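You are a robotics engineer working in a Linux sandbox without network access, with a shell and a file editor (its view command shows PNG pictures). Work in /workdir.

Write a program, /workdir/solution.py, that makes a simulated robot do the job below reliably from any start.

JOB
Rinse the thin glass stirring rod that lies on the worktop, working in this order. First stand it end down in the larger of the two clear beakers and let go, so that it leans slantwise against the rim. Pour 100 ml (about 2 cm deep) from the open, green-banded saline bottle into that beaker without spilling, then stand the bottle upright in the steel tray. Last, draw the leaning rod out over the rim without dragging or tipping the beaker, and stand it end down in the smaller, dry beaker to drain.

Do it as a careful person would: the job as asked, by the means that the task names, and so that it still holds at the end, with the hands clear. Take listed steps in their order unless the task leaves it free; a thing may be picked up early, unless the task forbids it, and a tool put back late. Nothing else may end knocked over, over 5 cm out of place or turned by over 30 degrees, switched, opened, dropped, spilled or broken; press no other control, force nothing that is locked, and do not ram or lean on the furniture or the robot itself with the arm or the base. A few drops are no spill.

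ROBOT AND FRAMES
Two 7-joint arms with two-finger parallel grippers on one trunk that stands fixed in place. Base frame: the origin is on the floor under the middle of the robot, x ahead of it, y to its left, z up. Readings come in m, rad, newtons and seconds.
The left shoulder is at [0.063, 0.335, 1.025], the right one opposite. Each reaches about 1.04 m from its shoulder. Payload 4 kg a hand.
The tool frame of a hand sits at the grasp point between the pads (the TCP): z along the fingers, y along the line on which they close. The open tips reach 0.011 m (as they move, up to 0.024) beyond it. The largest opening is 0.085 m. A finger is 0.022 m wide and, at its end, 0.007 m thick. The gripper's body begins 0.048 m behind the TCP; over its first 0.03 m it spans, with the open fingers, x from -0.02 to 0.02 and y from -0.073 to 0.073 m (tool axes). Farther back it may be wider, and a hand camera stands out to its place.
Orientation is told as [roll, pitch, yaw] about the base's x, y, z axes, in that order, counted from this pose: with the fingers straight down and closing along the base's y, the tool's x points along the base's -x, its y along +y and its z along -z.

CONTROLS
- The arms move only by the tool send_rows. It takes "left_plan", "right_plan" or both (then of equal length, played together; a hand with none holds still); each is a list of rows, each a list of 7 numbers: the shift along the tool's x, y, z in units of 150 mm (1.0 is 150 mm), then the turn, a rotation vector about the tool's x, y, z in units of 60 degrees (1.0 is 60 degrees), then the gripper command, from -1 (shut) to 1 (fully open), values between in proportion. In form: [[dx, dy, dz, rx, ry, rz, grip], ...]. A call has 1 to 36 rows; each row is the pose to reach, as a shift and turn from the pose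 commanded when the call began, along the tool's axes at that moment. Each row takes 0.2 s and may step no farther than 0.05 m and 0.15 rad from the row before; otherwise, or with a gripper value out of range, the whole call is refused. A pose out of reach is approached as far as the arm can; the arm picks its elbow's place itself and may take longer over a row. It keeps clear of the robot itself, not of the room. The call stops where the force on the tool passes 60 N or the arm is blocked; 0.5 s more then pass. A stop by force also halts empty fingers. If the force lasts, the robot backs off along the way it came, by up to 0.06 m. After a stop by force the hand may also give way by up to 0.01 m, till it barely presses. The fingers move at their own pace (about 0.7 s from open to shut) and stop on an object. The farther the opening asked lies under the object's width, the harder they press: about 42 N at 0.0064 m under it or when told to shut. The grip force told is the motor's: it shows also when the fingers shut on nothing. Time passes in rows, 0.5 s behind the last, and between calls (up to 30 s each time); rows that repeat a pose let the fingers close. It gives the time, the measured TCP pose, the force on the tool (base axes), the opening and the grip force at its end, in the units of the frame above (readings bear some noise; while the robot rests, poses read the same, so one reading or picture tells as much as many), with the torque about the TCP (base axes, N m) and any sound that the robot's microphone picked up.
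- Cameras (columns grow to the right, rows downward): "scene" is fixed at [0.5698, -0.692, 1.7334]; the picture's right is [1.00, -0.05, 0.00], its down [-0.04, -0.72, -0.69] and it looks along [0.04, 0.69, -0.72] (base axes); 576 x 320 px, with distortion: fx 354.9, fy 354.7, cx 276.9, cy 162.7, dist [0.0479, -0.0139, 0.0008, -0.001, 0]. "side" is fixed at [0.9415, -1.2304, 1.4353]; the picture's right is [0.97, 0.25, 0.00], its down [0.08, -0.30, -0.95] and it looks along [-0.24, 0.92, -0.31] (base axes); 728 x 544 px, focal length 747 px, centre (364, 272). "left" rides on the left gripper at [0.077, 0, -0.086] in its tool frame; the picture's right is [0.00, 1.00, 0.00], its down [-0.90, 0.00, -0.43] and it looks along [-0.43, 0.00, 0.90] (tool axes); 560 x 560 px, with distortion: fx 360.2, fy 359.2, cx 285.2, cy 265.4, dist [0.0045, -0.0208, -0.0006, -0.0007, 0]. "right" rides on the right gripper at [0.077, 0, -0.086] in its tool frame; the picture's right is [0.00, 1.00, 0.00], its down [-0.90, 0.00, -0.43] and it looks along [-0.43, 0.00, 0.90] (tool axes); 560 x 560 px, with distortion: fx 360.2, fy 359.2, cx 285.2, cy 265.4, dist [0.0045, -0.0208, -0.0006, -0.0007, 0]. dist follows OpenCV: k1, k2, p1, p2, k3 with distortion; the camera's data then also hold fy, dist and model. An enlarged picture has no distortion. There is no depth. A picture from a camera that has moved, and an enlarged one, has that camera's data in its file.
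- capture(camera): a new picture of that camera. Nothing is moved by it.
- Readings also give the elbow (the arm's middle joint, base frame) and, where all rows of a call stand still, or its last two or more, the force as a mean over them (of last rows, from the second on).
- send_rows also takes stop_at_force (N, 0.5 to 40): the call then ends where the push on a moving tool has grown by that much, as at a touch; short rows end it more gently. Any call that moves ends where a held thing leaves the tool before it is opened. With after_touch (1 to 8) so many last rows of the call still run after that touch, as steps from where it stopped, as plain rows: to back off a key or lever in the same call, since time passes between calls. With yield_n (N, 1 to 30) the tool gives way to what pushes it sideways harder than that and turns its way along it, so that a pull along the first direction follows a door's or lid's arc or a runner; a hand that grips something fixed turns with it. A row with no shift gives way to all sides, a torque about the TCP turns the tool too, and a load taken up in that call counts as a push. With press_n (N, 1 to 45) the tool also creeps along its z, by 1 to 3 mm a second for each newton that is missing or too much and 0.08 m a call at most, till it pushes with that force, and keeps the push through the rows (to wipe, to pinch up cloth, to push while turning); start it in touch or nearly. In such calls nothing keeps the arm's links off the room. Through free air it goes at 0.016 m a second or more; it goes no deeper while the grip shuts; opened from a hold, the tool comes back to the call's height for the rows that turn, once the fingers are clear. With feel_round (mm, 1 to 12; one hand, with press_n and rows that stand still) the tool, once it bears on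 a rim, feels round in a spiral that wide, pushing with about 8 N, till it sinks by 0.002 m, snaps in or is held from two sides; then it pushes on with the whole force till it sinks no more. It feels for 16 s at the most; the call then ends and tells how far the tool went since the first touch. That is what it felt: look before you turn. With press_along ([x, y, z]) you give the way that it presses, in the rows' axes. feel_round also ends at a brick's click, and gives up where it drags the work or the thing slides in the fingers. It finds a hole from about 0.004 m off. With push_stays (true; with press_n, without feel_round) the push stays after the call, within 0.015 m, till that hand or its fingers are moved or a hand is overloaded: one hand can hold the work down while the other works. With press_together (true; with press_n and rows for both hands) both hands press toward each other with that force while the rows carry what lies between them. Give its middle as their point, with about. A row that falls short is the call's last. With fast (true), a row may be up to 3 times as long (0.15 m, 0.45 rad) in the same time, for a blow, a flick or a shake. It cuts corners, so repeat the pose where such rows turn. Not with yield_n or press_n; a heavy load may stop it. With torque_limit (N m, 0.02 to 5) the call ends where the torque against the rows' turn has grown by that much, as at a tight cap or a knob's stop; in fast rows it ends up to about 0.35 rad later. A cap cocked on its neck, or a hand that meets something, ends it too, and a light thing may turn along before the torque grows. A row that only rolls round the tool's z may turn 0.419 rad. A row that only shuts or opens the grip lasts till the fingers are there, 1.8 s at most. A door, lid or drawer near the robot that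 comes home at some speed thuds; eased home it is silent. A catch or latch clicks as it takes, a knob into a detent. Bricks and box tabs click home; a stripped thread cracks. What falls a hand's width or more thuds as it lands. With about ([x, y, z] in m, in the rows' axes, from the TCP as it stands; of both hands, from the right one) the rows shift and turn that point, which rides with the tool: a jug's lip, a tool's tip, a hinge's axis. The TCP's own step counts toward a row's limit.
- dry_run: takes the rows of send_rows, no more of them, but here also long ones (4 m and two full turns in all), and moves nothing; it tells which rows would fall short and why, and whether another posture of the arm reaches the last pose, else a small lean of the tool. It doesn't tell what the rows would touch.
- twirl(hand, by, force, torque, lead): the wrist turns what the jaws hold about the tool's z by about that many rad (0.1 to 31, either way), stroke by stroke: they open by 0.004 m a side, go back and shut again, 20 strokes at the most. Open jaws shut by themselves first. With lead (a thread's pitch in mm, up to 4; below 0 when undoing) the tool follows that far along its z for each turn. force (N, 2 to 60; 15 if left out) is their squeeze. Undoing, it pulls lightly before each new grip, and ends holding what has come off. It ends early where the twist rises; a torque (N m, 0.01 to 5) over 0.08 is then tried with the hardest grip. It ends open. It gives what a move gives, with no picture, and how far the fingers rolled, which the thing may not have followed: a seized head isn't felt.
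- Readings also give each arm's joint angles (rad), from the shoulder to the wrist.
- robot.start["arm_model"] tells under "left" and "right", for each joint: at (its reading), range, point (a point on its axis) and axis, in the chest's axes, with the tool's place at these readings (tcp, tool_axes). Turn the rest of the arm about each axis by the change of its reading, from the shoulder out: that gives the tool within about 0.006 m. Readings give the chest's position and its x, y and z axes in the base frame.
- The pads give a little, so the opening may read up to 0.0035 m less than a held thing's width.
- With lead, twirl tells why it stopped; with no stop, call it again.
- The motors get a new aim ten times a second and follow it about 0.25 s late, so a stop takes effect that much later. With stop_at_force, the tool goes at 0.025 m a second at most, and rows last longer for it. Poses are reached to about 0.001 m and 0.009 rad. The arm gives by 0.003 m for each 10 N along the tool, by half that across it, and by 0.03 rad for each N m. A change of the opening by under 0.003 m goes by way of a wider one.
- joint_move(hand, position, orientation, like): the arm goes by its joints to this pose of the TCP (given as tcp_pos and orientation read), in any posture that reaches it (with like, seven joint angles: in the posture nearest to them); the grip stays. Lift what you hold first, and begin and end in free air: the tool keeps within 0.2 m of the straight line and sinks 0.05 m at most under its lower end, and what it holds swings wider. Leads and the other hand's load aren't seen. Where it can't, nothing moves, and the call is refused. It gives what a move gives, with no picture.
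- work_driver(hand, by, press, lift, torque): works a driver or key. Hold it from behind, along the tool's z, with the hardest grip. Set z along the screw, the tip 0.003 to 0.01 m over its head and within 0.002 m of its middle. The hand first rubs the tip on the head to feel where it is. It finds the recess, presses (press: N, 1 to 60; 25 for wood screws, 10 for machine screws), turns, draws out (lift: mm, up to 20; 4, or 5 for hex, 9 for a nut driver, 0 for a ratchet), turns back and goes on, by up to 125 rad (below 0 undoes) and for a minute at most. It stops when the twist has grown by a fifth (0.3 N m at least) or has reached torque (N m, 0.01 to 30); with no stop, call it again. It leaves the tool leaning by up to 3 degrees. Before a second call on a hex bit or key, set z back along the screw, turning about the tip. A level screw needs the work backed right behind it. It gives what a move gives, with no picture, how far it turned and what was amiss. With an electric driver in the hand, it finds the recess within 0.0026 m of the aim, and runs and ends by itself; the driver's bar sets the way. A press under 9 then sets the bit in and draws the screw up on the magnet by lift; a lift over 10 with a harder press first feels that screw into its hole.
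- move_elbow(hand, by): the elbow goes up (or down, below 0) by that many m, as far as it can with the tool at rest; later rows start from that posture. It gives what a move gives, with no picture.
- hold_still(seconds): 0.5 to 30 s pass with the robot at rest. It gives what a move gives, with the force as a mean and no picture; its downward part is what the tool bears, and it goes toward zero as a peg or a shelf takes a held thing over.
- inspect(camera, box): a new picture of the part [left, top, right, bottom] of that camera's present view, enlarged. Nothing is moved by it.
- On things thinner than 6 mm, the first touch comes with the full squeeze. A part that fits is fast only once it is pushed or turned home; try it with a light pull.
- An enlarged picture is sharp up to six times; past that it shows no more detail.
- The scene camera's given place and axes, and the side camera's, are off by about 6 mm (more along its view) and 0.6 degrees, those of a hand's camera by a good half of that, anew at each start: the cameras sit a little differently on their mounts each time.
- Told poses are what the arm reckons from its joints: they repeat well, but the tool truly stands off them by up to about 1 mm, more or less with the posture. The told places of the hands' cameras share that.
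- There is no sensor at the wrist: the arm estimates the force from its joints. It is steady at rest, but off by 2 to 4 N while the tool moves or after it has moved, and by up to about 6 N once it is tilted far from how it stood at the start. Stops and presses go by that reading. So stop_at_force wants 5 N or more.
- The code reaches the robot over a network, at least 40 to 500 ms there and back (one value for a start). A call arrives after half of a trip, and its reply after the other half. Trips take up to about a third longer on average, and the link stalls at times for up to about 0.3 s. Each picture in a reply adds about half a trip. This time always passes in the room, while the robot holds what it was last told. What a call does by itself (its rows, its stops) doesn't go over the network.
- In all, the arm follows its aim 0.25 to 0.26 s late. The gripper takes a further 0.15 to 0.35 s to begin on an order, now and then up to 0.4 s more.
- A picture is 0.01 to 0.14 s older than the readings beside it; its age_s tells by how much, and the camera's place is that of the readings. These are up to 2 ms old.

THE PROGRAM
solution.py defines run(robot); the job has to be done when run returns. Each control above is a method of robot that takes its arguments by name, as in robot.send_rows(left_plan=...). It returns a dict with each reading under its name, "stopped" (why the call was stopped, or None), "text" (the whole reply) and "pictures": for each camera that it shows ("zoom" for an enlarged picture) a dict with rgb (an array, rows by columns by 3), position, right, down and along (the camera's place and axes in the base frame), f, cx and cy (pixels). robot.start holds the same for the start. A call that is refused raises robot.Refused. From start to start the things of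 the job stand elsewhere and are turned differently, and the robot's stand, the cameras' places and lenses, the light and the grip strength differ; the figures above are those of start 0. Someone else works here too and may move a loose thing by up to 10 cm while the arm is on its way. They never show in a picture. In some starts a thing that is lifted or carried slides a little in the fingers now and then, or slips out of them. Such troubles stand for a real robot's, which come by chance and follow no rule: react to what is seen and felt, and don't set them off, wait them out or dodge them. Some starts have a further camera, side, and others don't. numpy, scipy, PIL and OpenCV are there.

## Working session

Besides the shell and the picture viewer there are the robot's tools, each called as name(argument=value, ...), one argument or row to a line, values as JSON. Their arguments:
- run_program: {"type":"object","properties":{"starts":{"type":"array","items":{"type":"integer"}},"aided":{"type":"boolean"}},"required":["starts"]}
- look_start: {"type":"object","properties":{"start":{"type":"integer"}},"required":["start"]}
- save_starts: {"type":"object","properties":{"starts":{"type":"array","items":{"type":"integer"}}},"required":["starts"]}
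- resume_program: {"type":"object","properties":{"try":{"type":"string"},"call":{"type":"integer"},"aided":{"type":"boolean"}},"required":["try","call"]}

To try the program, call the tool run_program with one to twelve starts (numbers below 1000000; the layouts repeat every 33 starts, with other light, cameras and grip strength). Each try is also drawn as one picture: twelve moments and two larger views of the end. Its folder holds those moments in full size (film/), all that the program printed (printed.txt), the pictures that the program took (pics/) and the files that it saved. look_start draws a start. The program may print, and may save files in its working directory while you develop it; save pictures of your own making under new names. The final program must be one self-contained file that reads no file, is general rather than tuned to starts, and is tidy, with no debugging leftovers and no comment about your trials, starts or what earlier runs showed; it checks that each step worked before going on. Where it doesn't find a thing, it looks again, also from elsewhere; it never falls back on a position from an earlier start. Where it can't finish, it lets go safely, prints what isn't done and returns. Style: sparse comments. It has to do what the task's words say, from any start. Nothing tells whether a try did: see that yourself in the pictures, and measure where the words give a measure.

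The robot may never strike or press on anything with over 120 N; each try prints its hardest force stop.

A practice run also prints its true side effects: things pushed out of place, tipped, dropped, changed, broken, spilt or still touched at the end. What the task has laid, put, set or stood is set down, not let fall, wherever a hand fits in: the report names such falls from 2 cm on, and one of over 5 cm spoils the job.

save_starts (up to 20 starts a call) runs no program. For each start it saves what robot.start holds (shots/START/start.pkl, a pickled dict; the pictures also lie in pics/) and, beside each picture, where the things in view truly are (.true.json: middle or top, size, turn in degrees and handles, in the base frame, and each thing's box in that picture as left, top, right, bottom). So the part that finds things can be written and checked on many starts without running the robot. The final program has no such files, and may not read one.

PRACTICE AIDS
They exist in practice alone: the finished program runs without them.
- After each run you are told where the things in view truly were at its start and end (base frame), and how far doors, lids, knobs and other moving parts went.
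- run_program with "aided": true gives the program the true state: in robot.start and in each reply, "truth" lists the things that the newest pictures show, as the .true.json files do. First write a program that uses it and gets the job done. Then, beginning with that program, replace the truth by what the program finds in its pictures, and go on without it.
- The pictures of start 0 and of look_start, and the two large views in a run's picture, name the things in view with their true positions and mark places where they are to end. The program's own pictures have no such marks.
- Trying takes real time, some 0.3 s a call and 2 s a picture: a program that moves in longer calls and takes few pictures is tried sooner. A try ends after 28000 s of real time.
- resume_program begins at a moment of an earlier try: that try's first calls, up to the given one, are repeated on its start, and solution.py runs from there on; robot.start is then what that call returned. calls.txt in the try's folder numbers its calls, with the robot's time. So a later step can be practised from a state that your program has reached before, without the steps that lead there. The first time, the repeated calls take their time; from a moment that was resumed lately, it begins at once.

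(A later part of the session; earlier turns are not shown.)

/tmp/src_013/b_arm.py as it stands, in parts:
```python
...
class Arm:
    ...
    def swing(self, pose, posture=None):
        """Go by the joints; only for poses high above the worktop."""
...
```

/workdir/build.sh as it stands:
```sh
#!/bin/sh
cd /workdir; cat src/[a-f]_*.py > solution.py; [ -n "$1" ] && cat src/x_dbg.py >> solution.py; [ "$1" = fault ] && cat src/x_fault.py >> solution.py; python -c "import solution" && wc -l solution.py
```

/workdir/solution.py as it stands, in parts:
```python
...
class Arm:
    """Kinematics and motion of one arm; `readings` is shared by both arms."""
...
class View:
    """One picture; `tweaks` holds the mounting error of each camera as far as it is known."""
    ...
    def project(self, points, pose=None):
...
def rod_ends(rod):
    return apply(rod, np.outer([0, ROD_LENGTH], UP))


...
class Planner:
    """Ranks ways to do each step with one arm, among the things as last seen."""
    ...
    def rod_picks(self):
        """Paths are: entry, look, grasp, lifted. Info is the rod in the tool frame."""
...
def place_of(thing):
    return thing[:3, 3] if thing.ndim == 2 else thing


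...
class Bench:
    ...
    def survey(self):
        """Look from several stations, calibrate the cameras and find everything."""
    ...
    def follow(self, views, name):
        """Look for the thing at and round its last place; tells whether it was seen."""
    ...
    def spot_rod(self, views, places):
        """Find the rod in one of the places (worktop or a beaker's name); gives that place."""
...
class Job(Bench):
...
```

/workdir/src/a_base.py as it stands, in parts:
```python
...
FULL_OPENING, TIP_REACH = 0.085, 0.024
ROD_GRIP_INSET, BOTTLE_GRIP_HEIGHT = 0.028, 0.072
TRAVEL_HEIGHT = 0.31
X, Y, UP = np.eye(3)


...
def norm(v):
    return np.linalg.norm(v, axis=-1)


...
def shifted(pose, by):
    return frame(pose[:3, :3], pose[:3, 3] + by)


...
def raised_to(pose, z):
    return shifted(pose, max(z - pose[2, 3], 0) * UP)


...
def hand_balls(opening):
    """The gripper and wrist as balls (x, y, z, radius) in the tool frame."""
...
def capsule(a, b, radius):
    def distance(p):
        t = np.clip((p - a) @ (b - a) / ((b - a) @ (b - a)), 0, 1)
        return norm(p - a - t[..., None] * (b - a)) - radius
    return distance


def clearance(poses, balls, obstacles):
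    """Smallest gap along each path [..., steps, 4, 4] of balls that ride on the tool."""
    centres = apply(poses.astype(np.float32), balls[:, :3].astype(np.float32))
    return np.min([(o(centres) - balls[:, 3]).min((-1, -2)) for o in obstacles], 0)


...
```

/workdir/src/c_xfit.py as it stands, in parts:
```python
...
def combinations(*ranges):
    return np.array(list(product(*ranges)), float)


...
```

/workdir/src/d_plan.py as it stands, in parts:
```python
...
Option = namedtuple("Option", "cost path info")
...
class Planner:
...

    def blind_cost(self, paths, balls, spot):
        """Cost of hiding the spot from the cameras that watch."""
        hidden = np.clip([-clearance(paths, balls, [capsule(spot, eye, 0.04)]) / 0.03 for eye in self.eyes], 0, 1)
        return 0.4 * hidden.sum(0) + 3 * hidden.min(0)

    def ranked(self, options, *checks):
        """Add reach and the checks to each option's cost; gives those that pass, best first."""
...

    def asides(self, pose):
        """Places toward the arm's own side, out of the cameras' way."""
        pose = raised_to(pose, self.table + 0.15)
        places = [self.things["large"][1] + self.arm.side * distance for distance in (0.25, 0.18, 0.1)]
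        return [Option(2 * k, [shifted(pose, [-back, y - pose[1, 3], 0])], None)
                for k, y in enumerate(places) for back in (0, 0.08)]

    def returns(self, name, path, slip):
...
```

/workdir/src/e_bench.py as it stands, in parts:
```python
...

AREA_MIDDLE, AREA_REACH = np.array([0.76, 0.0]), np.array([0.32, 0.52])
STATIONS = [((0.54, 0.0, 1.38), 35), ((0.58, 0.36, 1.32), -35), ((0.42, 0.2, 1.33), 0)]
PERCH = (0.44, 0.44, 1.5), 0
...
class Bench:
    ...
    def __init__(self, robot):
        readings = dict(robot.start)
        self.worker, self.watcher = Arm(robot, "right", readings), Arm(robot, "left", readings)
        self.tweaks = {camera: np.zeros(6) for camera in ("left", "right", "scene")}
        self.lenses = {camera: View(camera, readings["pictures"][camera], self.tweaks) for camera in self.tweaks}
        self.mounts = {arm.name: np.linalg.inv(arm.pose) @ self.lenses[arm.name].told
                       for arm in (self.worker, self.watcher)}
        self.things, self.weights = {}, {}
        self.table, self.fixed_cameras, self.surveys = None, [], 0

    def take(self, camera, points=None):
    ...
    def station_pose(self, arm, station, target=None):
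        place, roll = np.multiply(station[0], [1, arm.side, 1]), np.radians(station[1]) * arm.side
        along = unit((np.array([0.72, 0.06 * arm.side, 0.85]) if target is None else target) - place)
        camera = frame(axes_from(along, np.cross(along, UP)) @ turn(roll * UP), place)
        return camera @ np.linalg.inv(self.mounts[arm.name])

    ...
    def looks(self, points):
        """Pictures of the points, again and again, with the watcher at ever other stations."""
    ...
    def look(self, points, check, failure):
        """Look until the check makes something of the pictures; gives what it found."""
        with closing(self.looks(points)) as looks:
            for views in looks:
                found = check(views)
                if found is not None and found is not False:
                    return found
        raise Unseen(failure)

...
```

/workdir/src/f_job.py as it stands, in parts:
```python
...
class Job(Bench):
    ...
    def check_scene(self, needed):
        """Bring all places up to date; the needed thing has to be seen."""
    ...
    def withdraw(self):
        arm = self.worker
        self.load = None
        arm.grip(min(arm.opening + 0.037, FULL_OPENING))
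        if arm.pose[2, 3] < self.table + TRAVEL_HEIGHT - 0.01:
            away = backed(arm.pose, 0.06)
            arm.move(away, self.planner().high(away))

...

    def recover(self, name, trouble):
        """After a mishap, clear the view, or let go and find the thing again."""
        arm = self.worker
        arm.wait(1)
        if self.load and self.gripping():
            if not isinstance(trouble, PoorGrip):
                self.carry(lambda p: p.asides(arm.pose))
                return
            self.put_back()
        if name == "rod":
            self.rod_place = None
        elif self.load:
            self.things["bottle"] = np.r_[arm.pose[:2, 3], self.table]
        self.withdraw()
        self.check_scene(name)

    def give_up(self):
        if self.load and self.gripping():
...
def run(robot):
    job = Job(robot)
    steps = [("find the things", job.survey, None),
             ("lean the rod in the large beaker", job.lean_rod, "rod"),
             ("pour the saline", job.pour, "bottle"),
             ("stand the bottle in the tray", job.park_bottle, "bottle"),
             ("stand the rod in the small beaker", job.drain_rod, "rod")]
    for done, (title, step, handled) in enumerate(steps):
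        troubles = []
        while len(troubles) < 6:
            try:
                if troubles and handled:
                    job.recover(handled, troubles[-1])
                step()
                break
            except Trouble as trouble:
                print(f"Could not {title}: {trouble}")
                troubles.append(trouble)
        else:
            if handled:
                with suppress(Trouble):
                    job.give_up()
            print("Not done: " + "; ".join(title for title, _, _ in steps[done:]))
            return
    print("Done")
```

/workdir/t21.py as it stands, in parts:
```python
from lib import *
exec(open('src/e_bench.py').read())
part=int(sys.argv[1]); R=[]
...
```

View /workdir/v/a.png

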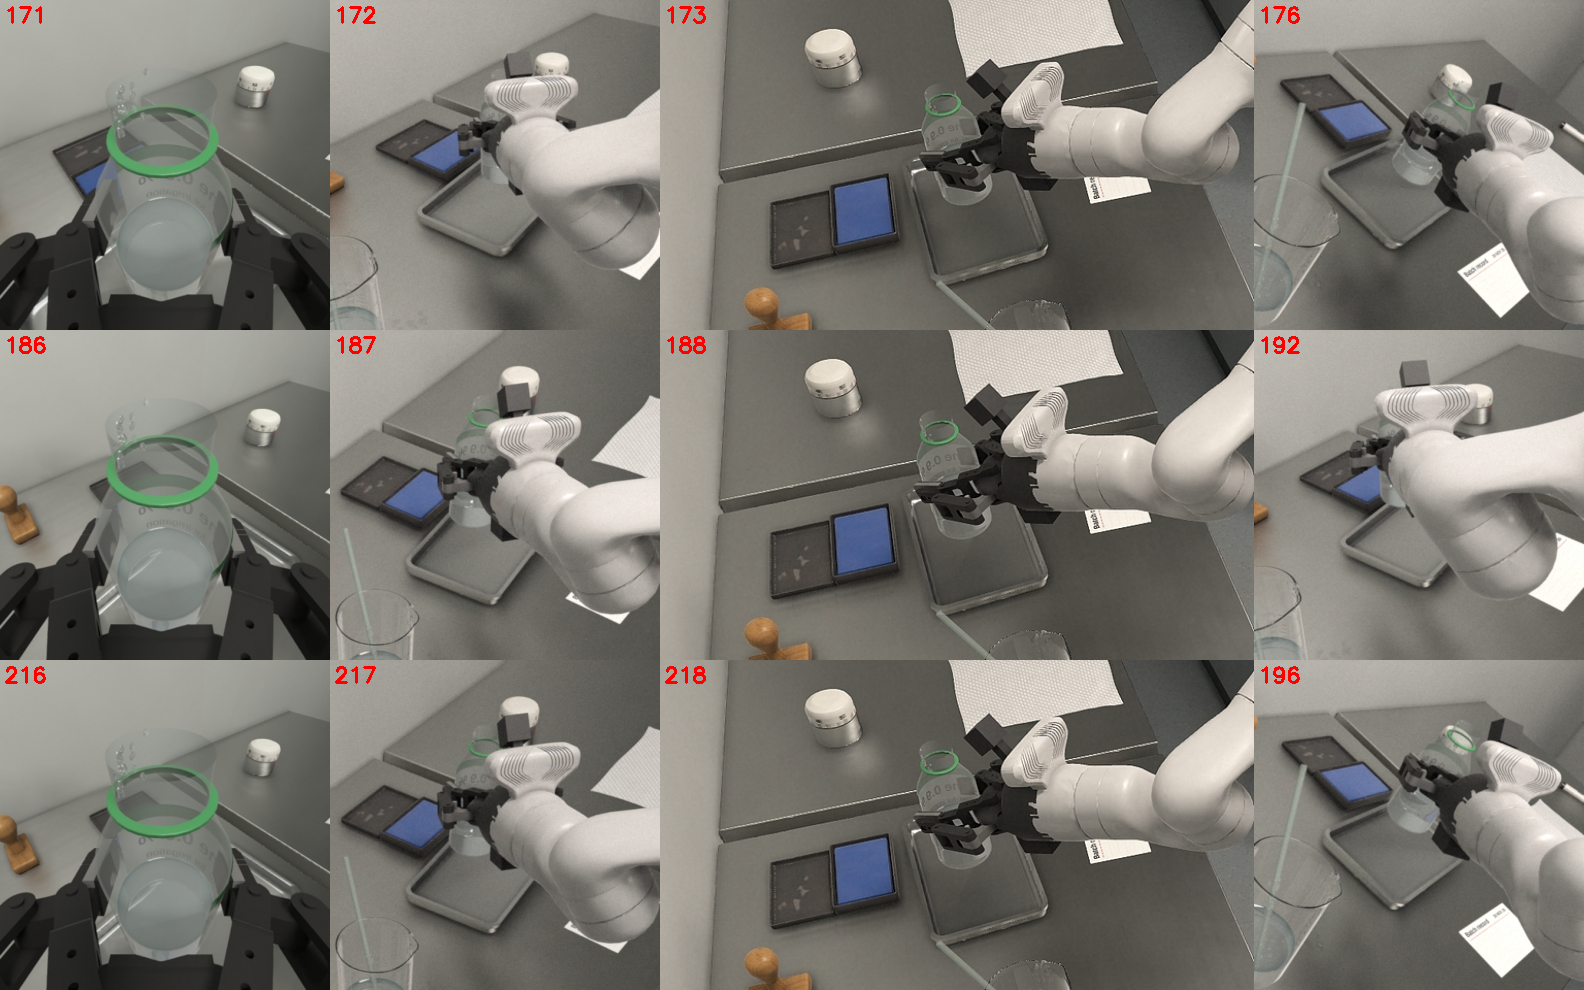

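```bash
cd /workdir && python - <<'E'
def sub(p,old,new):
    s=open(p).read(); assert s.count(old)==1,(p,old,s.count(old)); open(p,'w').write(s.replace(old,new))
sub('src/d_plan.py','''    def blind_cost(self, paths, balls, spot):
        """Cost of hiding the spot from the cameras that watch."""
        hidden = np.clip([-clearance(paths, balls, [capsule(spot, eye, 0.04)]) / 0.03 for eye in self.eyes], 0, 1)
''','''    def blind_cost(self, paths, balls, spot, size=0.04):
        """Cost of hiding the spot from the cameras that watch."""
        gaps = np.array([clearance(paths, balls, [capsule(spot, eye, size)]) for eye in self.eyes])
        hidden = np.clip(-gaps / (0.75 * size), 0, 1)
''')
sub('src/d_plan.py','''    def asides(self, pose):
        """Places toward the arm's own side, out of the cameras' way."""
        pose = raised_to(pose, self.table + 0.15)
        places = [self.things["large"][1] + self.arm.side * distance for distance in (0.25, 0.18, 0.1)]
        return [Option(2 * k, [shifted(pose, [-back, y - pose[1, 3], 0])], None)
                for k, y in enumerate(places) for back in (0, 0.08)]
''','''    def asides(self, pose, spot):
        """Other places above the worktop, best where the hand leaves the spot in view."""
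        pose = raised_to(pose, self.table + 0.15)
        shifts = combinations((-0.14, -0.04), np.linspace(-0.3, 0.3, 7), [0]) + [*AREA_MIDDLE - pose[:2, 3], 0]
        options = [Option(0, [shifted(pose, shift)], None) for shift in shifts if norm(shift) > 0.08]
        return self.ranked(options, lambda p: 3 * self.blind_cost(p, hand_balls(FULL_OPENING), spot, 0.12))
''')
sub('src/e_bench.py','''AREA_MIDDLE, AREA_REACH = np.array([0.76, 0.0]), np.array([0.32, 0.52])
''','')
sub('src/a_base.py','''TRAVEL_HEIGHT = 0.31
''','''TRAVEL_HEIGHT = 0.31
AREA_MIDDLE, AREA_REACH = np.array([0.76, 0.0]), np.array([0.32, 0.52])
''')
sub('src/e_bench.py','''        self.table, self.fixed_cameras, self.surveys = None, [], 0
''','''        self.table = self.watched = None
        self.fixed_cameras, self.surveys = [], 0
''')
sub('src/e_bench.py','''        with closing(self.looks(points)) as looks:
''','''        self.watched = points.mean(0)
        with closing(self.looks(points)) as looks:
''')
sub('src/f_job.py','p.asides(arm.pose)','p.asides(arm.pose, self.watched)')
E
./build.sh dbg; cat src/x_dbg.py | head -70; cat ev.py
```

```text
1560 solution.py


import pickle, sys, time, traceback
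np.set_printoptions(precision=3, suppress=True, linewidth=200)
_run = run
_out = []
def _p(*a): _out.append(' '.join(str(x) for x in a))
def _ctx():
    f = sys._getframe(); n = []
    while f: n.append(f.f_code.co_name); f = f.f_back
    keep = ('survey','lean_rod','drain_rod','pour','park_bottle','recover','approach','carry_to','check_load','take_up','let_go','give_up','put_down')
    return '.'.join(x for x in n[::-1] if x in keep)
def _wrap(owner, name, show):
    f = owner[name] if isinstance(owner, dict) else getattr(owner, name)
    def g(*a, **k):
        t = time.process_time(); r = f(*a, **k)
        try: s = show(r, *a)
        except Exception as e: s = repr(e)
        if s: _p('     ', name, s, '%.1fs' % (time.process_time() - t))
        return r
    owner.__setitem__(name, g) if isinstance(owner, dict) else setattr(owner, name, g)
class _Robot:
    def __init__(s, r): s.r, s.start, s.Refused, s.log, s.T, s.n, s.rd = r, r.start, r.Refused, [], {}, 0, dict(r.start)
    def __getattr__(s, name):
        def call(**k):
            s.n += 1
            try: r = getattr(s.r, name)(**k)
            except s.r.Refused as e: _p(s.n, name, 'REFUSED', e); raise
            s.rd.update(r); truth = r.pop('truth', None)
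            if name in ('capture', 'inspect'):
                c = list(r['pictures'].values())[0]
                _p(s.n, 'pic', len(s.log), k['camera'], int(c['f']), _ctx())
                s.log.append((_ctx(), k['camera'], c, truth, {a.name: a.pose for a in (_J[0].worker, _J[0].watcher)}, {n: v for n, v in _J[0].things.items() if n != 'clutter'}, dict(_J[0].tweaks), _J[0].held))
            else:
                h = k.get('hand') or ('left' if 'left_plan' in k else 'right' if 'right_plan' in k else _J[0].worker.name)
                _p(s.n, 't%.0f' % r['clock'], name, h, _ctx(), r[h + '_tcp_pos'], 'w', r[h + '_grip_width'], 'F', r[h + '_force'], r['stopped'] or '', [v for q, v in r.items() if 'sound' in q or 'hear' in q] or '')
            _J[0].worker.readings.update(r)
            for t in [t for t in truth or [] if 'centre' in t and 'door' not in t['name']]:
                if t['name'] not in s.T and not any(w in t['name'] for w in ('rod','beaker','saline','tray')): s.T[t['name']] = t
                o = s.T.get(t['name']); g = lambda t: np.array(t.get('centre') or t['top'])
                if o is None or norm(g(o) - g(t)) > .0015 or o.get('tilt') != t.get('tilt'):
                    _p('   TRUTH', t['name'], g(t), 'yaw', t.get('yaw'), 'tilt', t.get('tilt'), t.get('foot_top_z'), 'in tool', apply(np.linalg.inv(_J[0].worker.pose), g(t)[None])[0]); s.T[t['name']] = t
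            return r
        return call
_J = []
def run(robot):
    G = globals(); _wrap(Job, '__init__', lambda r, s, *a: _J.append(s))
    _wrap(G, 'sight', lambda r, v, o, f, reach, sl: '%s %s %s %s' % ([n for n in OUTLINES if OUTLINES[n] is o][0], np.max(reach), np.round([s.score for s in r], 2), max(r, key=lambda s: s.score)[2:]))
    _wrap(G, 'fit_rod', lambda r, *a: '%s mid %s dir %s' % (r[1], rod_ends(r[0]).mean(0), r[0][:3, 2]))
    _wrap(G, 'fit_held_rod', lambda r, v, t, h: '%s -> %s' % (rod_ends(h).ravel(), r is not None and (rod_ends(r).ravel(), rod_ends(r).mean(0))))
    _wrap(G, 'fit_held_bottle', lambda r, v, t, h: 'None' if r is None else 'mid %s diff %s' % (apply(r, .0715 * UP[None])[0], np.ravel(difference(h, r))))
    _wrap(G, 'liquid_scores', lambda r, v, f, d: '%s %.2f at %.4f w %.4f' % (v.camera, r.max(), d[r.argmax()], np.ptp(d[r >= min(.8 * r.max(), r.max())])))
    _wrap(Bench, 'record', lambda r, s, n, *a: 'MOVED %s %s w %.2f' % (n, place_of(s.things[n]), s.weights[n]))
    _wrap(Bench, 'survey', lambda r, s, *a: str({n: place_of(v) for n, v in s.things.items() if n != 'clutter'}) + str(len(s.things['clutter'])))
    _wrap(Planner, 'lean_costs', lambda r, *a: str(np.round(list(r.values()), 1)))
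    for n in ('fetch_rod', 'fetch_bottle'): _wrap(Planner, n, lambda r, s, *a: s.arm.name + (' None' if r is None else ' %.1f z %s' % (r.cost, r.path[2][:3, 2])))
    _wrap(Planner, 'carry', lambda r, s, *a: 'carry_to' in _ctx() and ('None %d' % len(a[-1]) if r is None else '%.1f %s z %s' % (r.cost, r.info, r.path[5][:3, 2])))
    import builtins; G['print'] = lambda *a: (_p('PRINT', *a), builtins.print(*a))
    R = _Robot(robot)
    try: _run(R)
    except Exception: print(traceback.format_exc())
    try:
        if 'side' in robot.start['pictures']:
            J = _J[0]; J.tweaks['side'] = np.zeros(6); J.lenses['side'] = View('side', robot.start['pictures']['side'], J.tweaks); J.take('side', around(J.things['large'] + .05 * UP, [.05, .05, .07]))
    except Exception: print(traceback.format_exc())
    pickle.dump(R.log, open('log.pkl', 'wb')); open('trace.txt', 'w').write('\n'.join(_out) + '\n')
# events of a run from the trace: resting places of things, slides in the hand
import sys,re,glob,numpy as np
for d in sorted(sum((glob.glob('runs/'+p) for p in sys.argv[1:]),[])):
    rest={}; out=[]; last={}; w=0.085; n=0
    for l in open(d+'/trace.txt'):
        m=re.match(r'(\d+) t\d+ .* w ([\d.]+) F \[.*?\] (.*)',l)
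        if m:
            w=float(m[2]); n=m[1]
            if m[3].strip() and 'changed by as' not in m[3] and 'touch' not in m[3]: out.append(f'#{n} {m[3].strip()[:70]}')
        m=re.match(r'   TRUTH (.*?) \[(.*?)\] yaw (\S+) tilt (\S+) (\[.*?\]) in tool \[(.*?)\]',l)
        if l.startswith('PRINT'): out.append(l[6:].strip().replace('In the beaker: ','').replace('Could not ','!!'))
        if not m: continue
        name=m[1].split()[-1] if 'beaker' not in m[1] else m[1].split()[0]; p=np.array(m[2].split(),float); z=eval(m[5])[0]; it=np.array(m[6].split(),float)
        held=(name=='rod' and w<.012 and np.linalg.norm(it)<.12) or (name=='bottle' and .04<w<.066 and np.linalg.norm(it)<.06)
        if held:
            if name in last and np.linalg.norm(it-last[name])>.004: out.append(f'#{n} SLIDE {name} {np.round((it-last[name])*1000)}')
            if name not in last or np.linalg.norm(it-last[name])>.004: last[name]=it
            rest.pop(name,None)
        else:
            last.pop(name,None)
            if name in rest and np.linalg.norm(p-rest[name])>.003: out.append(f'#{n} SHIFT {name} {np.round((p-rest[name])*1000)} tilt {m[4]}')
            if name not in rest or np.linalg.norm(p-rest[name])>.003: rest[name]=p
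    print(d[5:],' | '.join(out))
```

run_program(
  starts=[20012,20015,20019,20006],
  aided=true,
)

```text
start 20012: the program ran to its end; ended at 386 s after 176 calls; force stops 0; side effects: none; picture: runs/020_start20012/film.png
truly, at the start (base frame, m): glass stirring rod middle [0.65, -0.18, 0.873], turned 180.0 degrees; waste beaker middle [0.64, 0.011, 0.927], turned 76.0 degrees; saline bottle middle [0.675, 0.269, 0.941], turned -20.0 degrees; spare steel tray top [0.746, -0.313, 0.873], turned -86.0 degrees; lab beaker middle [0.832, 0.113, 0.917], turned -171.0 degrees
truly, at the end (base frame, m): glass stirring rod middle [0.843, 0.091, 0.959], turned 27.0 degrees; waste beaker middle [0.639, 0.011, 0.927], turned 77.0 degrees; saline bottle middle [0.744, -0.312, 0.945], turned -75.0 degrees; spare steel tray top [0.746, -0.313, 0.873], turned -86.0 degrees; lab beaker middle [0.832, 0.113, 0.917], turned -171.0 degrees; water dispenser pump middle [0.787, 0.26, 1.075], slid to -0.0 (shut 0.0, open 0.024); water dispenser bottle middle [0.8, 0.26, 0.958], turned 180.0 degrees; bottle cap middle [0.92, 0.08, 0.878], turned 180.0 degrees; measuring cylinder middle [1.02, 0.15, 0.995], turned 180.0 degrees; funnel middle [1.0, -0.05, 0.932], turned 180.0 degrees
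truly, parts that move: water dispenser pump slides from 0 (shut) to 24 (open) mm: -0 at the start, -0 to -0 on the way, -0 at the end; right checking bench door turns from 0 (shut) to 108 (open) degrees: 0 at the start, 0 to 0 on the way, 0 at the end; dial turns from 0 (shut) to 355 (open) degrees: 0 at the start, 0 to 0 on the way, 0 at the end
Could not pour the saline: the bottle slid in the fingers
In the beaker: 62 ml
In the beaker: 78 ml
In the beaker: 99 ml
Done

start 20015: the program ran to its end; ended at 367 s after 158 calls; force stops 0; side effects: none; picture: runs/020_start20015/film.png
truly, at the start (base frame, m): glass stirring rod middle [0.7, -0.13, 0.873], turned 180.0 degrees; waste beaker middle [0.815, -0.01, 0.927], turned 11.0 degrees; saline bottle middle [0.644, 0.277, 0.941], turned 104.0 degrees; spare steel tray top [0.844, -0.196, 0.873], turned 96.0 degrees; lab beaker middle [0.849, 0.127, 0.917], turned 123.0 degrees
truly, at the end (base frame, m): glass stirring rod middle [0.844, 0.153, 0.96], turned 22.0 degrees; waste beaker middle [0.815, -0.01, 0.927], turned 11.0 degrees; saline bottle middle [0.846, -0.192, 0.945], turned 105.0 degrees; spare steel tray top [0.844, -0.196, 0.873], turned 96.0 degrees; lab beaker middle [0.849, 0.127, 0.917], turned 123.0 degrees; water dispenser pump middle [0.837, 0.31, 1.075], slid to -0.0 (shut 0.0, open 0.024); water dispenser bottle middle [0.85, 0.31, 0.958], turned 180.0 degrees; bottle cap middle [0.97, 0.13, 0.878], turned 180.0 degrees; measuring cylinder middle [1.07, 0.2, 0.995], turned 180.0 degrees; funnel middle [1.05, 0.0, 0.932], turned 180.0 degrees
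truly, parts that move: water dispenser pump slides from 0 (shut) to 24 (open) mm: -0 at the start, -0 to -0 on the way, -0 at the end; right checking bench door turns from 0 (shut) to 108 (open) degrees: 0 at the start, 0 to 0 on the way, 0 at the end
In the beaker: 49 ml
In the beaker: 96 ml
Could not stand the bottle in the tray: the tray was not seen
Done

start 20019: the program ran to its end; ended at 304 s after 158 calls; force stops 0; side effects: none; picture: runs/020_start20019/film.png
truly, at the start (base frame, m): glass stirring rod middle [0.65, -0.13, 0.873], turned 180.0 degrees; waste beaker middle [0.763, -0.001, 0.927], turned 32.0 degrees; saline bottle middle [0.584, 0.009, 0.941], turned 33.0 degrees; spare steel tray top [0.797, -0.296, 0.873], turned -86.0 degrees; lab beaker middle [0.786, 0.172, 0.917], turned -64.0 degrees
truly, at the end (base frame, m): glass stirring rod middle [0.798, 0.148, 0.959], turned 0.0 degrees; waste beaker middle [0.763, -0.001, 0.927], turned 32.0 degrees; saline bottle middle [0.796, -0.296, 0.945], turned 13.0 degrees; spare steel tray top [0.797, -0.296, 0.873], turned -86.0 degrees; lab beaker middle [0.786, 0.172, 0.917], turned -64.0 degrees; water dispenser pump middle [0.787, 0.31, 1.075], slid to -0.0 (shut 0.0, open 0.024); water dispenser bottle middle [0.8, 0.31, 0.958], turned 180.0 degrees; bottle cap middle [0.92, 0.13, 0.878], turned 180.0 degrees; measuring cylinder middle [1.02, 0.2, 0.995], turned 180.0 degrees; funnel middle [1.0, 0.0, 0.932], turned 180.0 degrees
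truly, parts that move: water dispenser pump slides from 0 (shut) to 24 (open) mm: -0 at the start, -0 to -0 on the way, -0 at the end; right checking bench door turns from 0 (shut) to 108 (open) degrees: 0 at the start, 0 to 0 on the way, 0 at the end; dial turns from 0 (shut) to 355 (open) degrees: 0 at the start, 0 to 0 on the way, 0 at the end
In the beaker: 56 ml
In the beaker: 94 ml
Could not stand the bottle in the tray: the tray was not seen
Done

start 20006: the program ran to its end; ended at 380 s after 193 calls; force stops 0; side effects: none; picture: runs/020_start20006/film.png
truly, at the start (base frame, m): glass stirring rod middle [0.65, -0.13, 0.873], turned 180.0 degrees; waste beaker middle [0.651, 0.059, 0.927], turned -3.0 degrees; saline bottle middle [0.623, 0.16, 0.941], turned -130.0 degrees; spare steel tray top [0.85, -0.172, 0.873], turned -90.0 degrees; lab beaker middle [0.819, 0.083, 0.917], turned 102.0 degrees
truly, at the end (base frame, m): glass stirring rod middle [0.825, 0.059, 0.958], turned -21.0 degrees; waste beaker middle [0.651, 0.059, 0.927], turned -3.0 degrees; saline bottle middle [0.85, -0.173, 0.945], turned -91.0 degrees; spare steel tray top [0.85, -0.172, 0.873], turned -90.0 degrees; lab beaker middle [0.819, 0.083, 0.917], turned 103.0 degrees; water dispenser pump middle [0.787, 0.31, 1.075], slid to -0.0 (shut 0.0, open 0.024); bottle cap middle [0.92, 0.13, 0.878], turned 180.0 degrees; water dispenser bottle middle [0.8, 0.31, 0.958], turned 180.0 degrees; measuring cylinder middle [1.02, 0.2, 0.995], turned 180.0 degrees; funnel middle [1.0, 0.0, 0.932], turned 180.0 degrees; spare steel tray middle [0.85, -0.172, 0.879], turned -90.0 degrees; rubber stamp middle [1.02, -0.17, 0.909], turned 180.0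 degrees
truly, parts that move: water dispenser pump slides from 0 (shut) to 24 (open) mm: -0 at the start, -0 to -0 on the way, -0 at the end; right checking bench door turns from 0 (shut) to 108 (open) degrees: 0 at the start, 0 to 0 on the way, 0 at the end
In the beaker: 49 ml
In the beaker: 89 ml
In the beaker: 102 ml
Could not stand the bottle in the tray: the tray was not seen
Done
```

```bash
cd /workdir && python ev.py '020_*'; grep -h -E 'liquid_scores|In the beaker' runs/020_start20012/trace.txt; for s in 20019 20015; do echo == $s; grep -E 'sight tray 0.002|recover|PRINT' runs/020_start$s/trace.txt | cut -c1-130 | tail -n 16; done; echo; grep -n -E 'drain_rod|fit_held_rod|fit_rod|TRUTH glass|carry' runs/020_start20006/trace.txt | grep -v ' pic ' | tail -n 45 | cut -c1-220
```

```text
020_start20006 49 ml | 89 ml | 102 ml | !!stand the bottle in the tray: the tray was not seen | Done
020_start20012 #61 SLIDE bottle [-30.  -1.  10.] | !!pour the saline: the bottle slid in the fingers | 62 ml | 78 ml | 99 ml | Done
020_start20015 49 ml | 96 ml | !!stand the bottle in the tray: the tray was not seen | Done
020_start20019 56 ml | 94 ml | !!stand the bottle in the tray: the tray was not seen | Done
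      liquid_scores scene 0.64 at 0.0130 w 0.0042 0.0s
PRINT In the beaker: 62 ml
      liquid_scores scene 0.63 at 0.0164 w 0.0040 0.0s
PRINT In the beaker: 78 ml
      liquid_scores scene 0.64 at 0.0208 w 0.0040 0.0s
PRINT In the beaker: 99 ml
== 20019
PRINT In the beaker: 94 ml
      sight tray 0.002 [0.08 0.09 0.26] (array([ 0.802, -0.293,  0.87 ]), 92.0) 0.3s
      sight tray 0.002 [ 0.06 -0.02  0.28] (array([ 0.802, -0.292,  0.87 ]), 92.5) 0.3s
      sight tray 0.002 [0.08 0.19 0.27] (array([ 0.802, -0.293,  0.87 ]), 94.0) 0.3s
PRINT Could not stand the bottle in the tray: the tray was not seen
109 t229 hold_still right recover [0.7118, -0.0973, 1.0867] w 0.0589 F [1.7, 0.0, -0.1]  
110 t232 send_rows right recover [0.6198, 0.0006, 1.0866] w 0.0589 F [0.6, 0.2, 0.1]  
      sight tray 0.002 [0.42 0.4  0.41] (array([ 0.798, -0.298,  0.87 ]), 95.0) 0.3s
      sight tray 0.002 [-0.15  0.32  0.24] (array([ 0.796, -0.291,  0.87 ]), 92.5) 0.3s
      sight tray 0.002 [ 0.11 -0.04  0.01] (array([ 0.795, -0.298,  0.87 ]), 85.5) 0.3s
      sight tray 0.002 [0.26 0.46 0.28] (array([ 0.796, -0.291,  0.87 ]), 92.5) 0.3s
      sight tray 0.002 [ 0.25 -0.35  0.2 ] (array([ 0.796, -0.297,  0.87 ]), 91.0) 0.3s
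      sight tray 0.002 [0.01 0.23 0.  ] (array([ 0.795, -0.291,  0.87 ]), 92.5) 0.3s
      sight tray 0.002 [0.   0.03 0.  ] (array([ 0.797, -0.3  ,  0.87 ]), 123.0) 0.4s
      sight tray 0.002 [0.   0.06 0.25] (array([ 0.797, -0.291,  0.87 ]), 91.0) 0.3s
PRINT Done
== 20015
PRINT In the beaker: 96 ml
      sight tray 0.002 [ 0.09 -0.23 -0.25] (array([ 0.835, -0.193,  0.869]), 40.5) 0.3s
      sight tray 0.002 [ 0.09 -0.45 -0.24] (array([ 0.835, -0.193,  0.869]), 39.5) 0.3s
      sight tray 0.002 [ 0.09 -0.42 -0.25] (array([ 0.835, -0.194,  0.869]), 40.5) 0.3s
PRINT Could not stand the bottle in the tray: the tray was not seen
109 t270 hold_still right recover [0.7208, 0.0433, 1.0867] w 0.0577 F [0.0, -1.4, 1.4]  
110 t275 send_rows right recover [0.7205, -0.3003, 1.0859] w 0.0577 F [1.9, -0.5, 1.5]  
      sight tray 0.002 [-0.17  0.79  0.06] (array([ 0.843, -0.192,  0.869]), 96.0) 0.4s
      sight tray 0.002 [-0.17  0.36 -0.13] (array([ 0.845, -0.193,  0.869]), 95.0) 0.3s
      sight tray 0.002 [ 0.04  0.42 -0.07] (array([ 0.844, -0.192,  0.869]), 95.5) 0.3s
      sight tray 0.002 [ 0.08  0.58 -0.04] (array([ 0.843, -0.193,  0.869]), 95.5) 0.3s
      sight tray 0.002 [ 0.04 -0.09 -0.15] (array([ 0.845, -0.197,  0.869]), 96.5) 0.3s
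      sight tray 0.002 [0.05 0.24 0.05] (array([ 0.842, -0.192,  0.869]), 95.5) 0.3s
      sight tray 0.002 [ 0.   -0.13 -0.4 ] (array([ 0.836, -0.201,  0.869]), -3.0) 0.3s
      sight tray 0.002 [0.   0.1  0.03] (array([ 0.842, -0.191,  0.869]), 91.0) 0.3s
PRINT Done

277:      carry 3.0 None z [ 0.893 -0.327 -0.308] 0.4s
278:113 t240 send_rows left park_bottle.carry_to [0.8486, -0.1728, 0.9832] w 0.0585 F [-3.2, 6.6, -1.6]  
292:      fit_rod [0.    0.    0.297] mid [0.667 0.048 0.958] dir [ 0.478 -0.258  0.839] 0.5s
293:118 t251 joint_move right park_bottle.carry_to [0.4828, -0.1964, 1.2328] w 0.0347 F [1.1, 1.4, 2.6]  
303:      fit_rod [0.    0.    0.302] mid [0.667 0.048 0.958] dir [ 0.479 -0.255  0.84 ] 0.5s
304:122 t257 joint_move right park_bottle.carry_to [0.6144, -0.3141, 1.2198] w 0.0347 F [0.6, 2.0, 1.8]  
314:      fit_rod [0.    0.    0.303] mid [0.667 0.048 0.958] dir [ 0.479 -0.256  0.84 ] 0.5s
315:126 t266 joint_move right park_bottle.carry_to [0.5747, -0.041, 1.2777] w 0.0347 F [2.4, -0.8, 0.5]  
325:      fit_rod [0.    0.    0.301] mid [0.667 0.048 0.958] dir [ 0.48  -0.256  0.839] 0.5s
326:130 t276 joint_move right park_bottle.carry_to [0.4635, -0.4097, 1.3907] w 0.0347 F [1.3, -0.8, -1.2]  
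340:      fit_rod [0.    0.    0.382] mid [0.669 0.049 0.957] dir [ 0.464 -0.272  0.843] 0.5s
341:      carry 1.7 None z [ 0.894 -0.328 -0.304] 0.6s
342:136 t286 send_rows left park_bottle.carry_to [0.8486, -0.1716, 0.9842] w 0.0585 F [-2.8, 3.1, -3.0]  
355:      fit_rod [0.    0.    0.303] mid [0.667 0.048 0.958] dir [ 0.477 -0.255  0.841] 0.5s
356:141 t297 joint_move right park_bottle.carry_to [0.4827, -0.1965, 1.233] w 0.0347 F [3.1, 0.4, 3.4]  
366:      fit_rod [0.    0.    0.296] mid [0.667 0.048 0.958] dir [ 0.477 -0.258  0.84 ] 0.5s
367:145 t304 joint_move right park_bottle.carry_to [0.6142, -0.314, 1.2198] w 0.0347 F [2.6, 0.5, 0.5]  
377:      fit_rod [0.  0.  0.3] mid [0.667 0.048 0.958] dir [ 0.476 -0.253  0.842] 0.5s
378:149 t312 joint_move right park_bottle.carry_to [0.5749, -0.0421, 1.2777] w 0.0347 F [3.0, 0.0, 1.9]  
388:      fit_rod [0.    0.    0.301] mid [0.667 0.048 0.958] dir [ 0.478 -0.253  0.841] 0.5s
389:153 t324 joint_move right park_bottle.carry_to [0.4628, -0.4094, 1.3913] w 0.0347 F [4.1, 0.0, -0.2]  
390:154 t325 send_rows left park_bottle.carry_to [0.8495, -0.1726, 0.9851] w 0.0585 F [-4.1, 6.1, -1.7]  
411:      fit_rod [0.   0.   0.38] mid [0.668 0.048 0.959] dir [ 0.477 -0.255  0.841] 0.5s
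414:163 t346 joint_move left drain_rod.approach [0.6653, 0.0787, 1.1806] w 0.085 F [-2.5, 4.3, -1.9]  
415:164 t347 send_rows left drain_rod.approach [0.6657, 0.0789, 1.1795] w 0.0355 F [-3.7, 4.3, -2.6]  
427:      fit_rod [0.633 0.447 0.383] mid [0.669 0.048 0.96 ] dir [ 0.46  -0.281  0.842] 0.4s
428:168 t351 send_rows left drain_rod.approach [0.6651, 0.0786, 1.0577] w 0.0355 F [-2.2, 3.3, -3.0]  
440:      fit_rod [0.599 0.464 0.385] mid [0.669 0.049 0.959] dir [ 0.463 -0.279  0.841] 0.5s
441:172 t356 send_rows left drain_rod [0.6993, 0.0328, 1.0244] w 0.0355 F [-3.5, 4.3, -2.0]  
442:173 t357 send_rows left drain_rod.take_up [0.6994, 0.0337, 1.0245] w 0.0055 F [-3.8, 3.9, -1.6]  
443:174 t360 send_rows left drain_rod.take_up [0.7275, 0.0163, 1.1633] w 0.0055 F [-2.9, 3.8, -1.7]  
444:   TRUTH glass stirring rod [0.698 0.032 1.098] yaw -26.0 tilt 32 [1.012, 1.185] in tool [-0.073 -0.     0.007]
456:      carry 1.8 280 z [ 0.623 -0.657 -0.425] 0.6s
457:178 t366 send_rows left drain_rod.carry_to [0.8298, 0.0057, 1.1465] w 0.0055 F [-3.4, 3.0, -2.7]  
458:   TRUTH glass stirring rod [0.828 0.037 1.08 ] yaw -22.0 tilt 29 [0.991, 1.169] in tool [-0.073 -0.     0.007]
460:   TRUTH glass stirring rod [0.828 0.036 1.081] yaw -22.0 tilt 30 [0.991, 1.17] in tool [-0.072  0.     0.007]
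463:      fit_held_rod [-0.173  0.001  0.006  0.027  0.001  0.007] -> (array([-0.173,  0.001,  0.006,  0.027,  0.001,  0.007]), array([-0.073,  0.001,  0.007])) 0.4s
475:185 t370 send_rows left drain_rod.carry_to [0.8302, 0.0051, 1.1476] w 0.0055 F [-3.3, 3.2, -2.7]  
476:186 t372 send_rows left drain_rod [0.8259, 0.0291, 1.0321] w 0.0055 F [-2.6, 4.1, -2.1]  
477:   TRUTH glass stirring rod [0.824 0.06  0.966] yaw -22.0 tilt 29 [0.876, 1.055] in tool [-0.073 -0.     0.006]
478:187 t374 send_rows left drain_rod.let_go [0.8259, 0.0289, 1.0323] w 0.0347 F [-2.4, 4.3, -2.1]  
479:   TRUTH glass stirring rod [0.825 0.059 0.958] yaw -21.0 tilt 34 [0.873, 1.042] in tool [-0.079  0.002  0.011]
480:188 t376 send_rows left drain_rod.let_go [0.7849, 0.0714, 1.0606] w 0.0347 F [-3.7, 2.6, -2.1]  
492:      fit_rod [0.595 0.276 0.226] mid [0.825 0.058 0.958] dir [ 0.122 -0.549  0.827] 0.6s
493:192 t380 send_rows left drain_rod [0.7854, 0.0725, 1.1793] w 0.0347 F [-3.4, 3.5, -2.8]  
```

```bash
cd /workdir && ls shots | head -3; cat > rep.py <<'E'
import glob,cv2,json,pickle,sys,numpy as np
import solution as S
np.set_printoptions(precision=3,suppress=True)
def pic(f):
    p=json.load(open(f[:-3]+'json')); p['rgb']=cv2.imread(f)[:,:,::-1]; return p
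class R:
    Refused=KeyError
    def __init__(s,d):
        s.start=pickle.load(open(sorted(glob.glob('shots/*/start.pkl'))[0],'rb'))
        s.start['pictures']['scene']=pic(d+'/pics/000_scene.png')
def load(d):
    J=S.Job(R(d))
    fs=[f for f in sorted(glob.glob(d+'/pics/*.png')) if '/000_' not in f]
    it=iter(fs)
    def take(cam,points=None):
        f=next(it); J.last=f; return S.View(cam,pic(f),J.tweaks)
    J.take=take
    S.Arm.swing=lambda *a,**k:None
    J.survey()
    return J
if __name__=='__main__':
    d='runs/019_start20015'
    J=load(d)
    print({n:S.place_of(v) for n,v in J.things.items() if n!='clutter'})
    def views(n): return [S.View(c,pic(glob.glob(f'{d}/pics/{n+i:03d}_*.png')[0]),J.tweaks) for i,c in enumerate(('right','left','scene'))]
    ims=[]
    for n in (49,56,62,69,74):
        vs=views(n)
        for name in ('large','small','bottle','tray'): J.follow(vs,name)
        pl=J.spot_rod(vs,['worktop','large','small'] if n<60 else ['worktop'])
        P=S.Planner(J.worker,J.things,J.table,[np.array([.44,.44,1.5])])
        picks=P.rod_picks()
        print(n,pl,S.rod_ends(J.things['rod']).ravel(),len(picks),[round(o.cost,1) for o in picks[:4]],'tray',J.things['tray'][:3,3])
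        for v,i in zip(vs[:2],(0,1)):
            im=cv2.imread(glob.glob(f'{d}/pics/{n+i:03d}_*.png')[0])
            for u in v.project(S.rod_ends(J.things['rod'])): cv2.circle(im,tuple(int(x) for x in u),6,(0,0,255),1)
            if n in (49,62,74): ims.append(im)
    cv2.imwrite('v/a.png',np.vstack([np.hstack(ims[0::2]),np.hstack(ims[1::2])]))
E
python rep.py
```

```text
0
1
10
{'large': array([ 0.817, -0.009,  0.87 ]), 'small': array([0.848, 0.129, 0.87 ]), 'bottle': array([0.644, 0.277, 0.87 ]), 'tray': array([ 0.843, -0.194,  0.87 ]), 'rod': array([ 0.7  , -0.231,  0.873])}
49 worktop [ 0.774 -0.16   0.873  0.965 -0.101  0.873] 0 [] tray [ 0.843 -0.194  0.87 ]
56 worktop [ 0.746 -0.166  0.873  0.939 -0.114  0.873] 4 [np.float64(5.9), np.float64(6.4), np.float64(6.6), np.float64(7.1)] tray [ 0.843 -0.194  0.87 ]
62 worktop [ 0.745 -0.146  0.891  0.938 -0.093  0.89 ] 8 [np.float64(3.7), np.float64(4.2), np.float64(4.2), np.float64(4.5)] tray [ 0.843 -0.194  0.87 ]
69 worktop [ 0.746 -0.147  0.891  0.938 -0.093  0.89 ] 8 [np.float64(3.7), np.float64(4.2), np.float64(4.2), np.float64(4.5)] tray [ 0.843 -0.194  0.87 ]
74 worktop [ 0.746 -0.147  0.891  0.938 -0.092  0.891] 8 [np.float64(3.6), np.float64(4.1), np.float64(4.1), np.float64(4.5)] tray [ 0.843 -0.194  0.87 ]
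```

View /workdir/v/a.png

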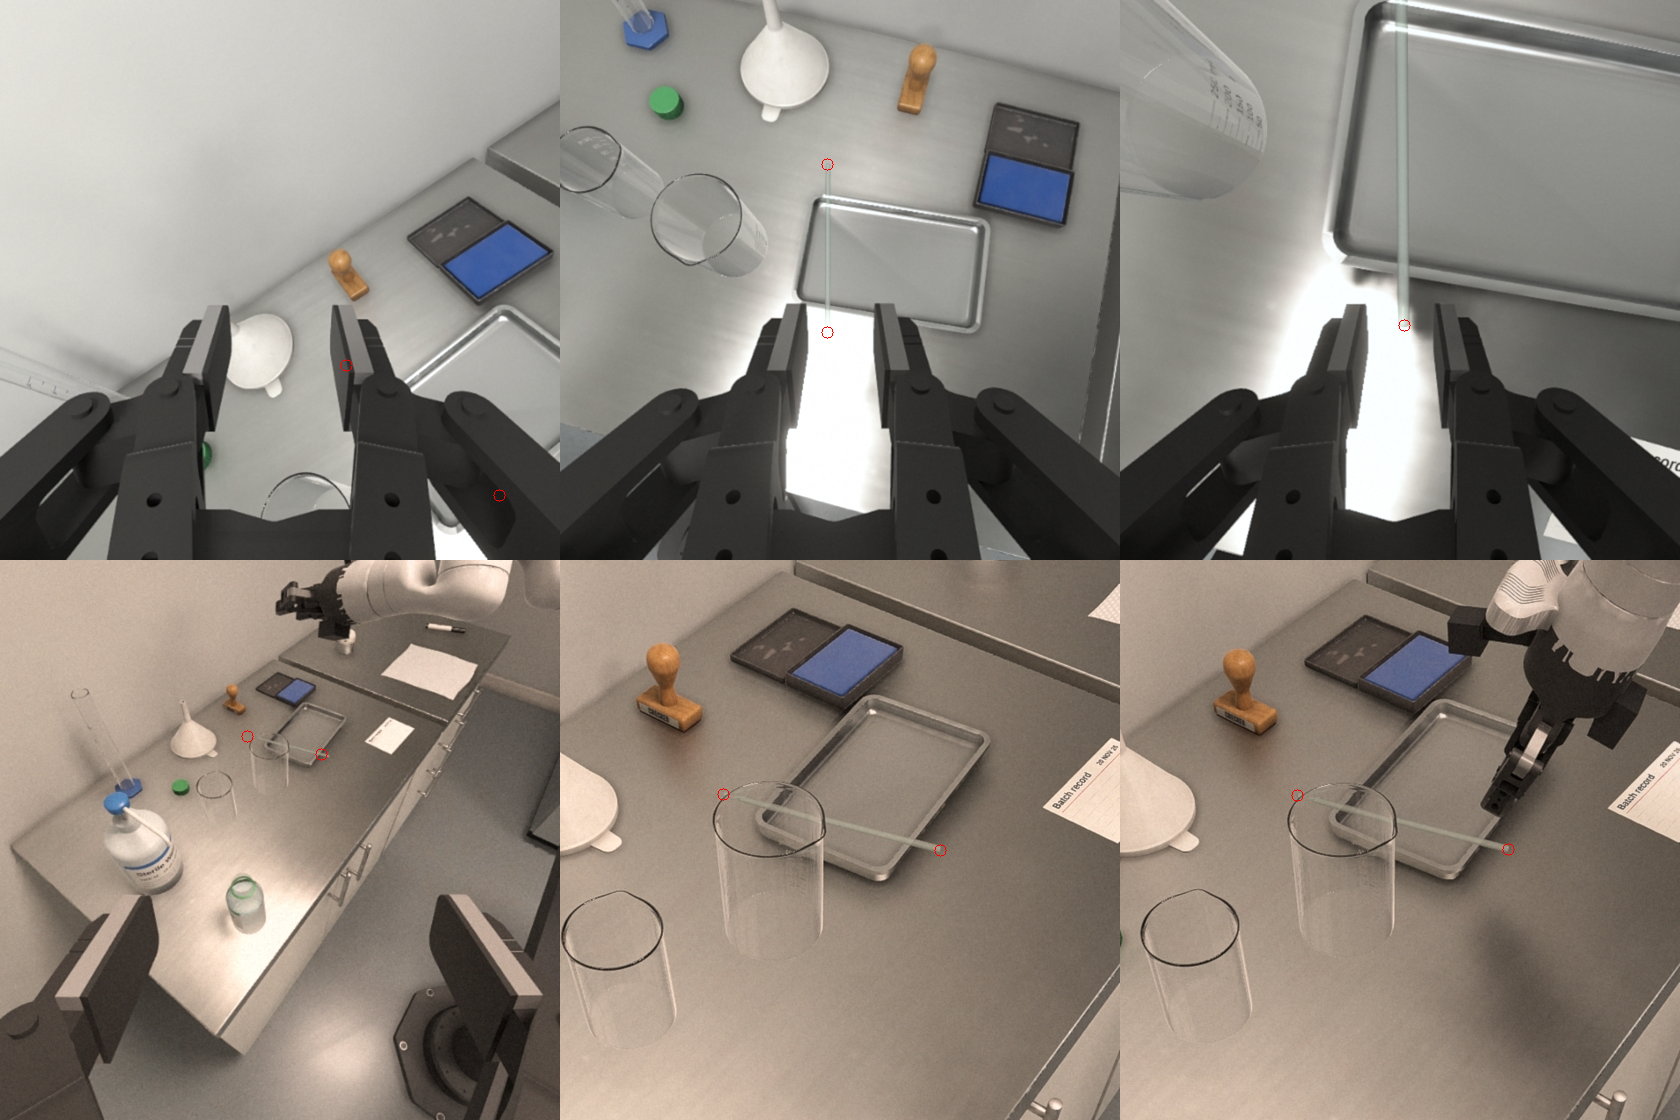

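```bash
cd /workdir && python - <<'E'
def sub(p,old,new):
    s=open(p).read(); assert s.count(old)==1,(p,old,s.count(old)); open(p,'w').write(s.replace(old,new))
sub('src/f_job.py','''    def recover(self, name, trouble):''','''    def recover(self, name, troubles):''')
sub('src/f_job.py','''isinstance(trouble, PoorGrip)''','''isinstance(troubles[-1], PoorGrip)''')
sub('src/f_job.py','''        self.withdraw()
        self.check_scene(name)
''','''        self.withdraw()
        arm.swing(self.station_pose(arm, STATIONS[len(troubles) % len(STATIONS)]))
        self.check_scene(name)
''')
sub('src/f_job.py','''job.recover(handled, troubles[-1])''','''job.recover(handled, troubles)''')
E
cat src/x_fault.py
```

```text
# practice harness: exercises the recovery code
_LAY = [(0.769,0.0),(0.663,0.051),(0.735,0.123),(0.851,-0.028),(0.814,-0.013),(0.603,0.018),(0.696,0.07),(0.714,-0.064),(0.651,0.059),(0.614,0.031),(0.613,-0.053),(0.686,0.008),(0.686,0.112),(0.786,0.06),(0.64,0.011),(0.637,0.141),(0.627,0.005),(0.815,-0.01),(0.763,-0.02),(0.748,0.044),(0.825,0.028),(0.763,-0.001),(0.625,0.018),(0.741,0.001),(0.769,-0.118),(0.745,0.036),(0.588,0.117),(0.674,-0.005),(0.594,-0.041),(0.746,-0.085),(0.728,-0.042),(0.772,-0.08),(0.743,-0.021)]
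_FAULTS = [('noway', 'lean_rod'), ('noway', 'drain_rod'), ('noway', 'park_bottle'), ('drop', 'drain_rod.take_up', 0.35),
           ('drop', 'drain_rod.take_up', 0.95), ('drop', 'drain_rod.carry_to', 0.6), ('shift', 'lean_rod', 'rod', 1), ('shift', 'lean_rod', 'large', 1),
           ('shift', 'pour', 'bottle', 1), ('shift', 'pour', 'large', 1), ('shift', 'park_bottle', 'tray', 1), ('shift', 'drain_rod', 'small', 1),
           ('shift', 'lean_rod', 'rod', 2), ('shift', 'pour', 'bottle', 2), ('drop', 'pour.take_up', 0.9), ('drop', 'pour.carry_to', 0.3), ('drop', 'park_bottle.carry_to', 0.95)]
_run2 = run
def run(robot):
    c = [t for t in robot.start['truth'] if t['name'] == 'waste beaker'][0]['centre'][:2]
    lay = int(np.argmin(norm(np.array(_LAY) - c))); F = _FAULTS[lay % len(_FAULTS)]; S = {'done': False, 'hold': 0}
    print('HARNESS', F); rng = np.random.default_rng(int(abs(robot.start['pictures']['scene']['position'][0]) * 1e5))
    call = Arm.call
    def call2(self, control, **k):
        key = self.name + '_plan'
        if F[0] == 'drop' and not S['done'] and key in k and _ctx() == F[1] and _J[0].load and norm(np.array(k[key][-1][:3])) > .1:
            S['done'] = True; rows = k[key]; n = max(1, int(len(rows) * F[2]))
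            wide = rows[n - 1][:6] + [min(1, rows[0][6] + (.35 if _J[0].load == 'rod' else .6))]
            k[key] = (rows[:n] + [wide] * 3 + [rows[n - 1]] * 2 + rows[n:])[:36]; _p('HARNESS DROP')
        return call(self, control, **k)
    Arm.call = call2
    def misplace(job):
        S['done'] = True; n = F[2]; S['hold'] = F[3]; pl = job.planner()
        for _ in range(300):
            o = rng.uniform(.04, .1) * heading(rng.uniform(0, 360)); t = job.things[n]
            p = rod_balls(t)[:, :3] if n == 'rod' else apply(t, rectangle(TRAY_HALF)[0]) if n == 'tray' else t + ring(.045)[0]
            if min(f(p + o + .004 * UP).min() for f in pl.obstacles(n, 'table', job.load, 'rod')) > .015: break
        _p('HARNESS SHIFT', n, o)
        for m in [n] + (['rod'] if job.rod_place == n and job.load != 'rod' else []):
            job.things[m] = shifted(job.things[m], o) if job.things[m].ndim == 2 else job.things[m] + o
    def before(name):
        f = getattr(Job, name)
        def g(self, what, *a):
            if F[0] == 'shift' and not S['done'] and _ctx().startswith(F[1]) and what == F[2]: misplace(self)
            return f(self, what, *a)
        setattr(Job, name, g)
    before('approach'); before('carry_to')
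    jc = Job.carry
    def jc2(self, m):
        if F[0] == 'noway' and not S['done'] and _ctx().startswith(F[1]): S['done'] = True; m = lambda p: []
        return jc(self, m)
    Job.carry = jc2
    cs = Job.check_scene
    def cs2(self, needed):
        if S['hold']: S['hold'] -= 1; return
        return cs(self, needed)
    Job.check_scene = cs2
    _run2(robot)
```

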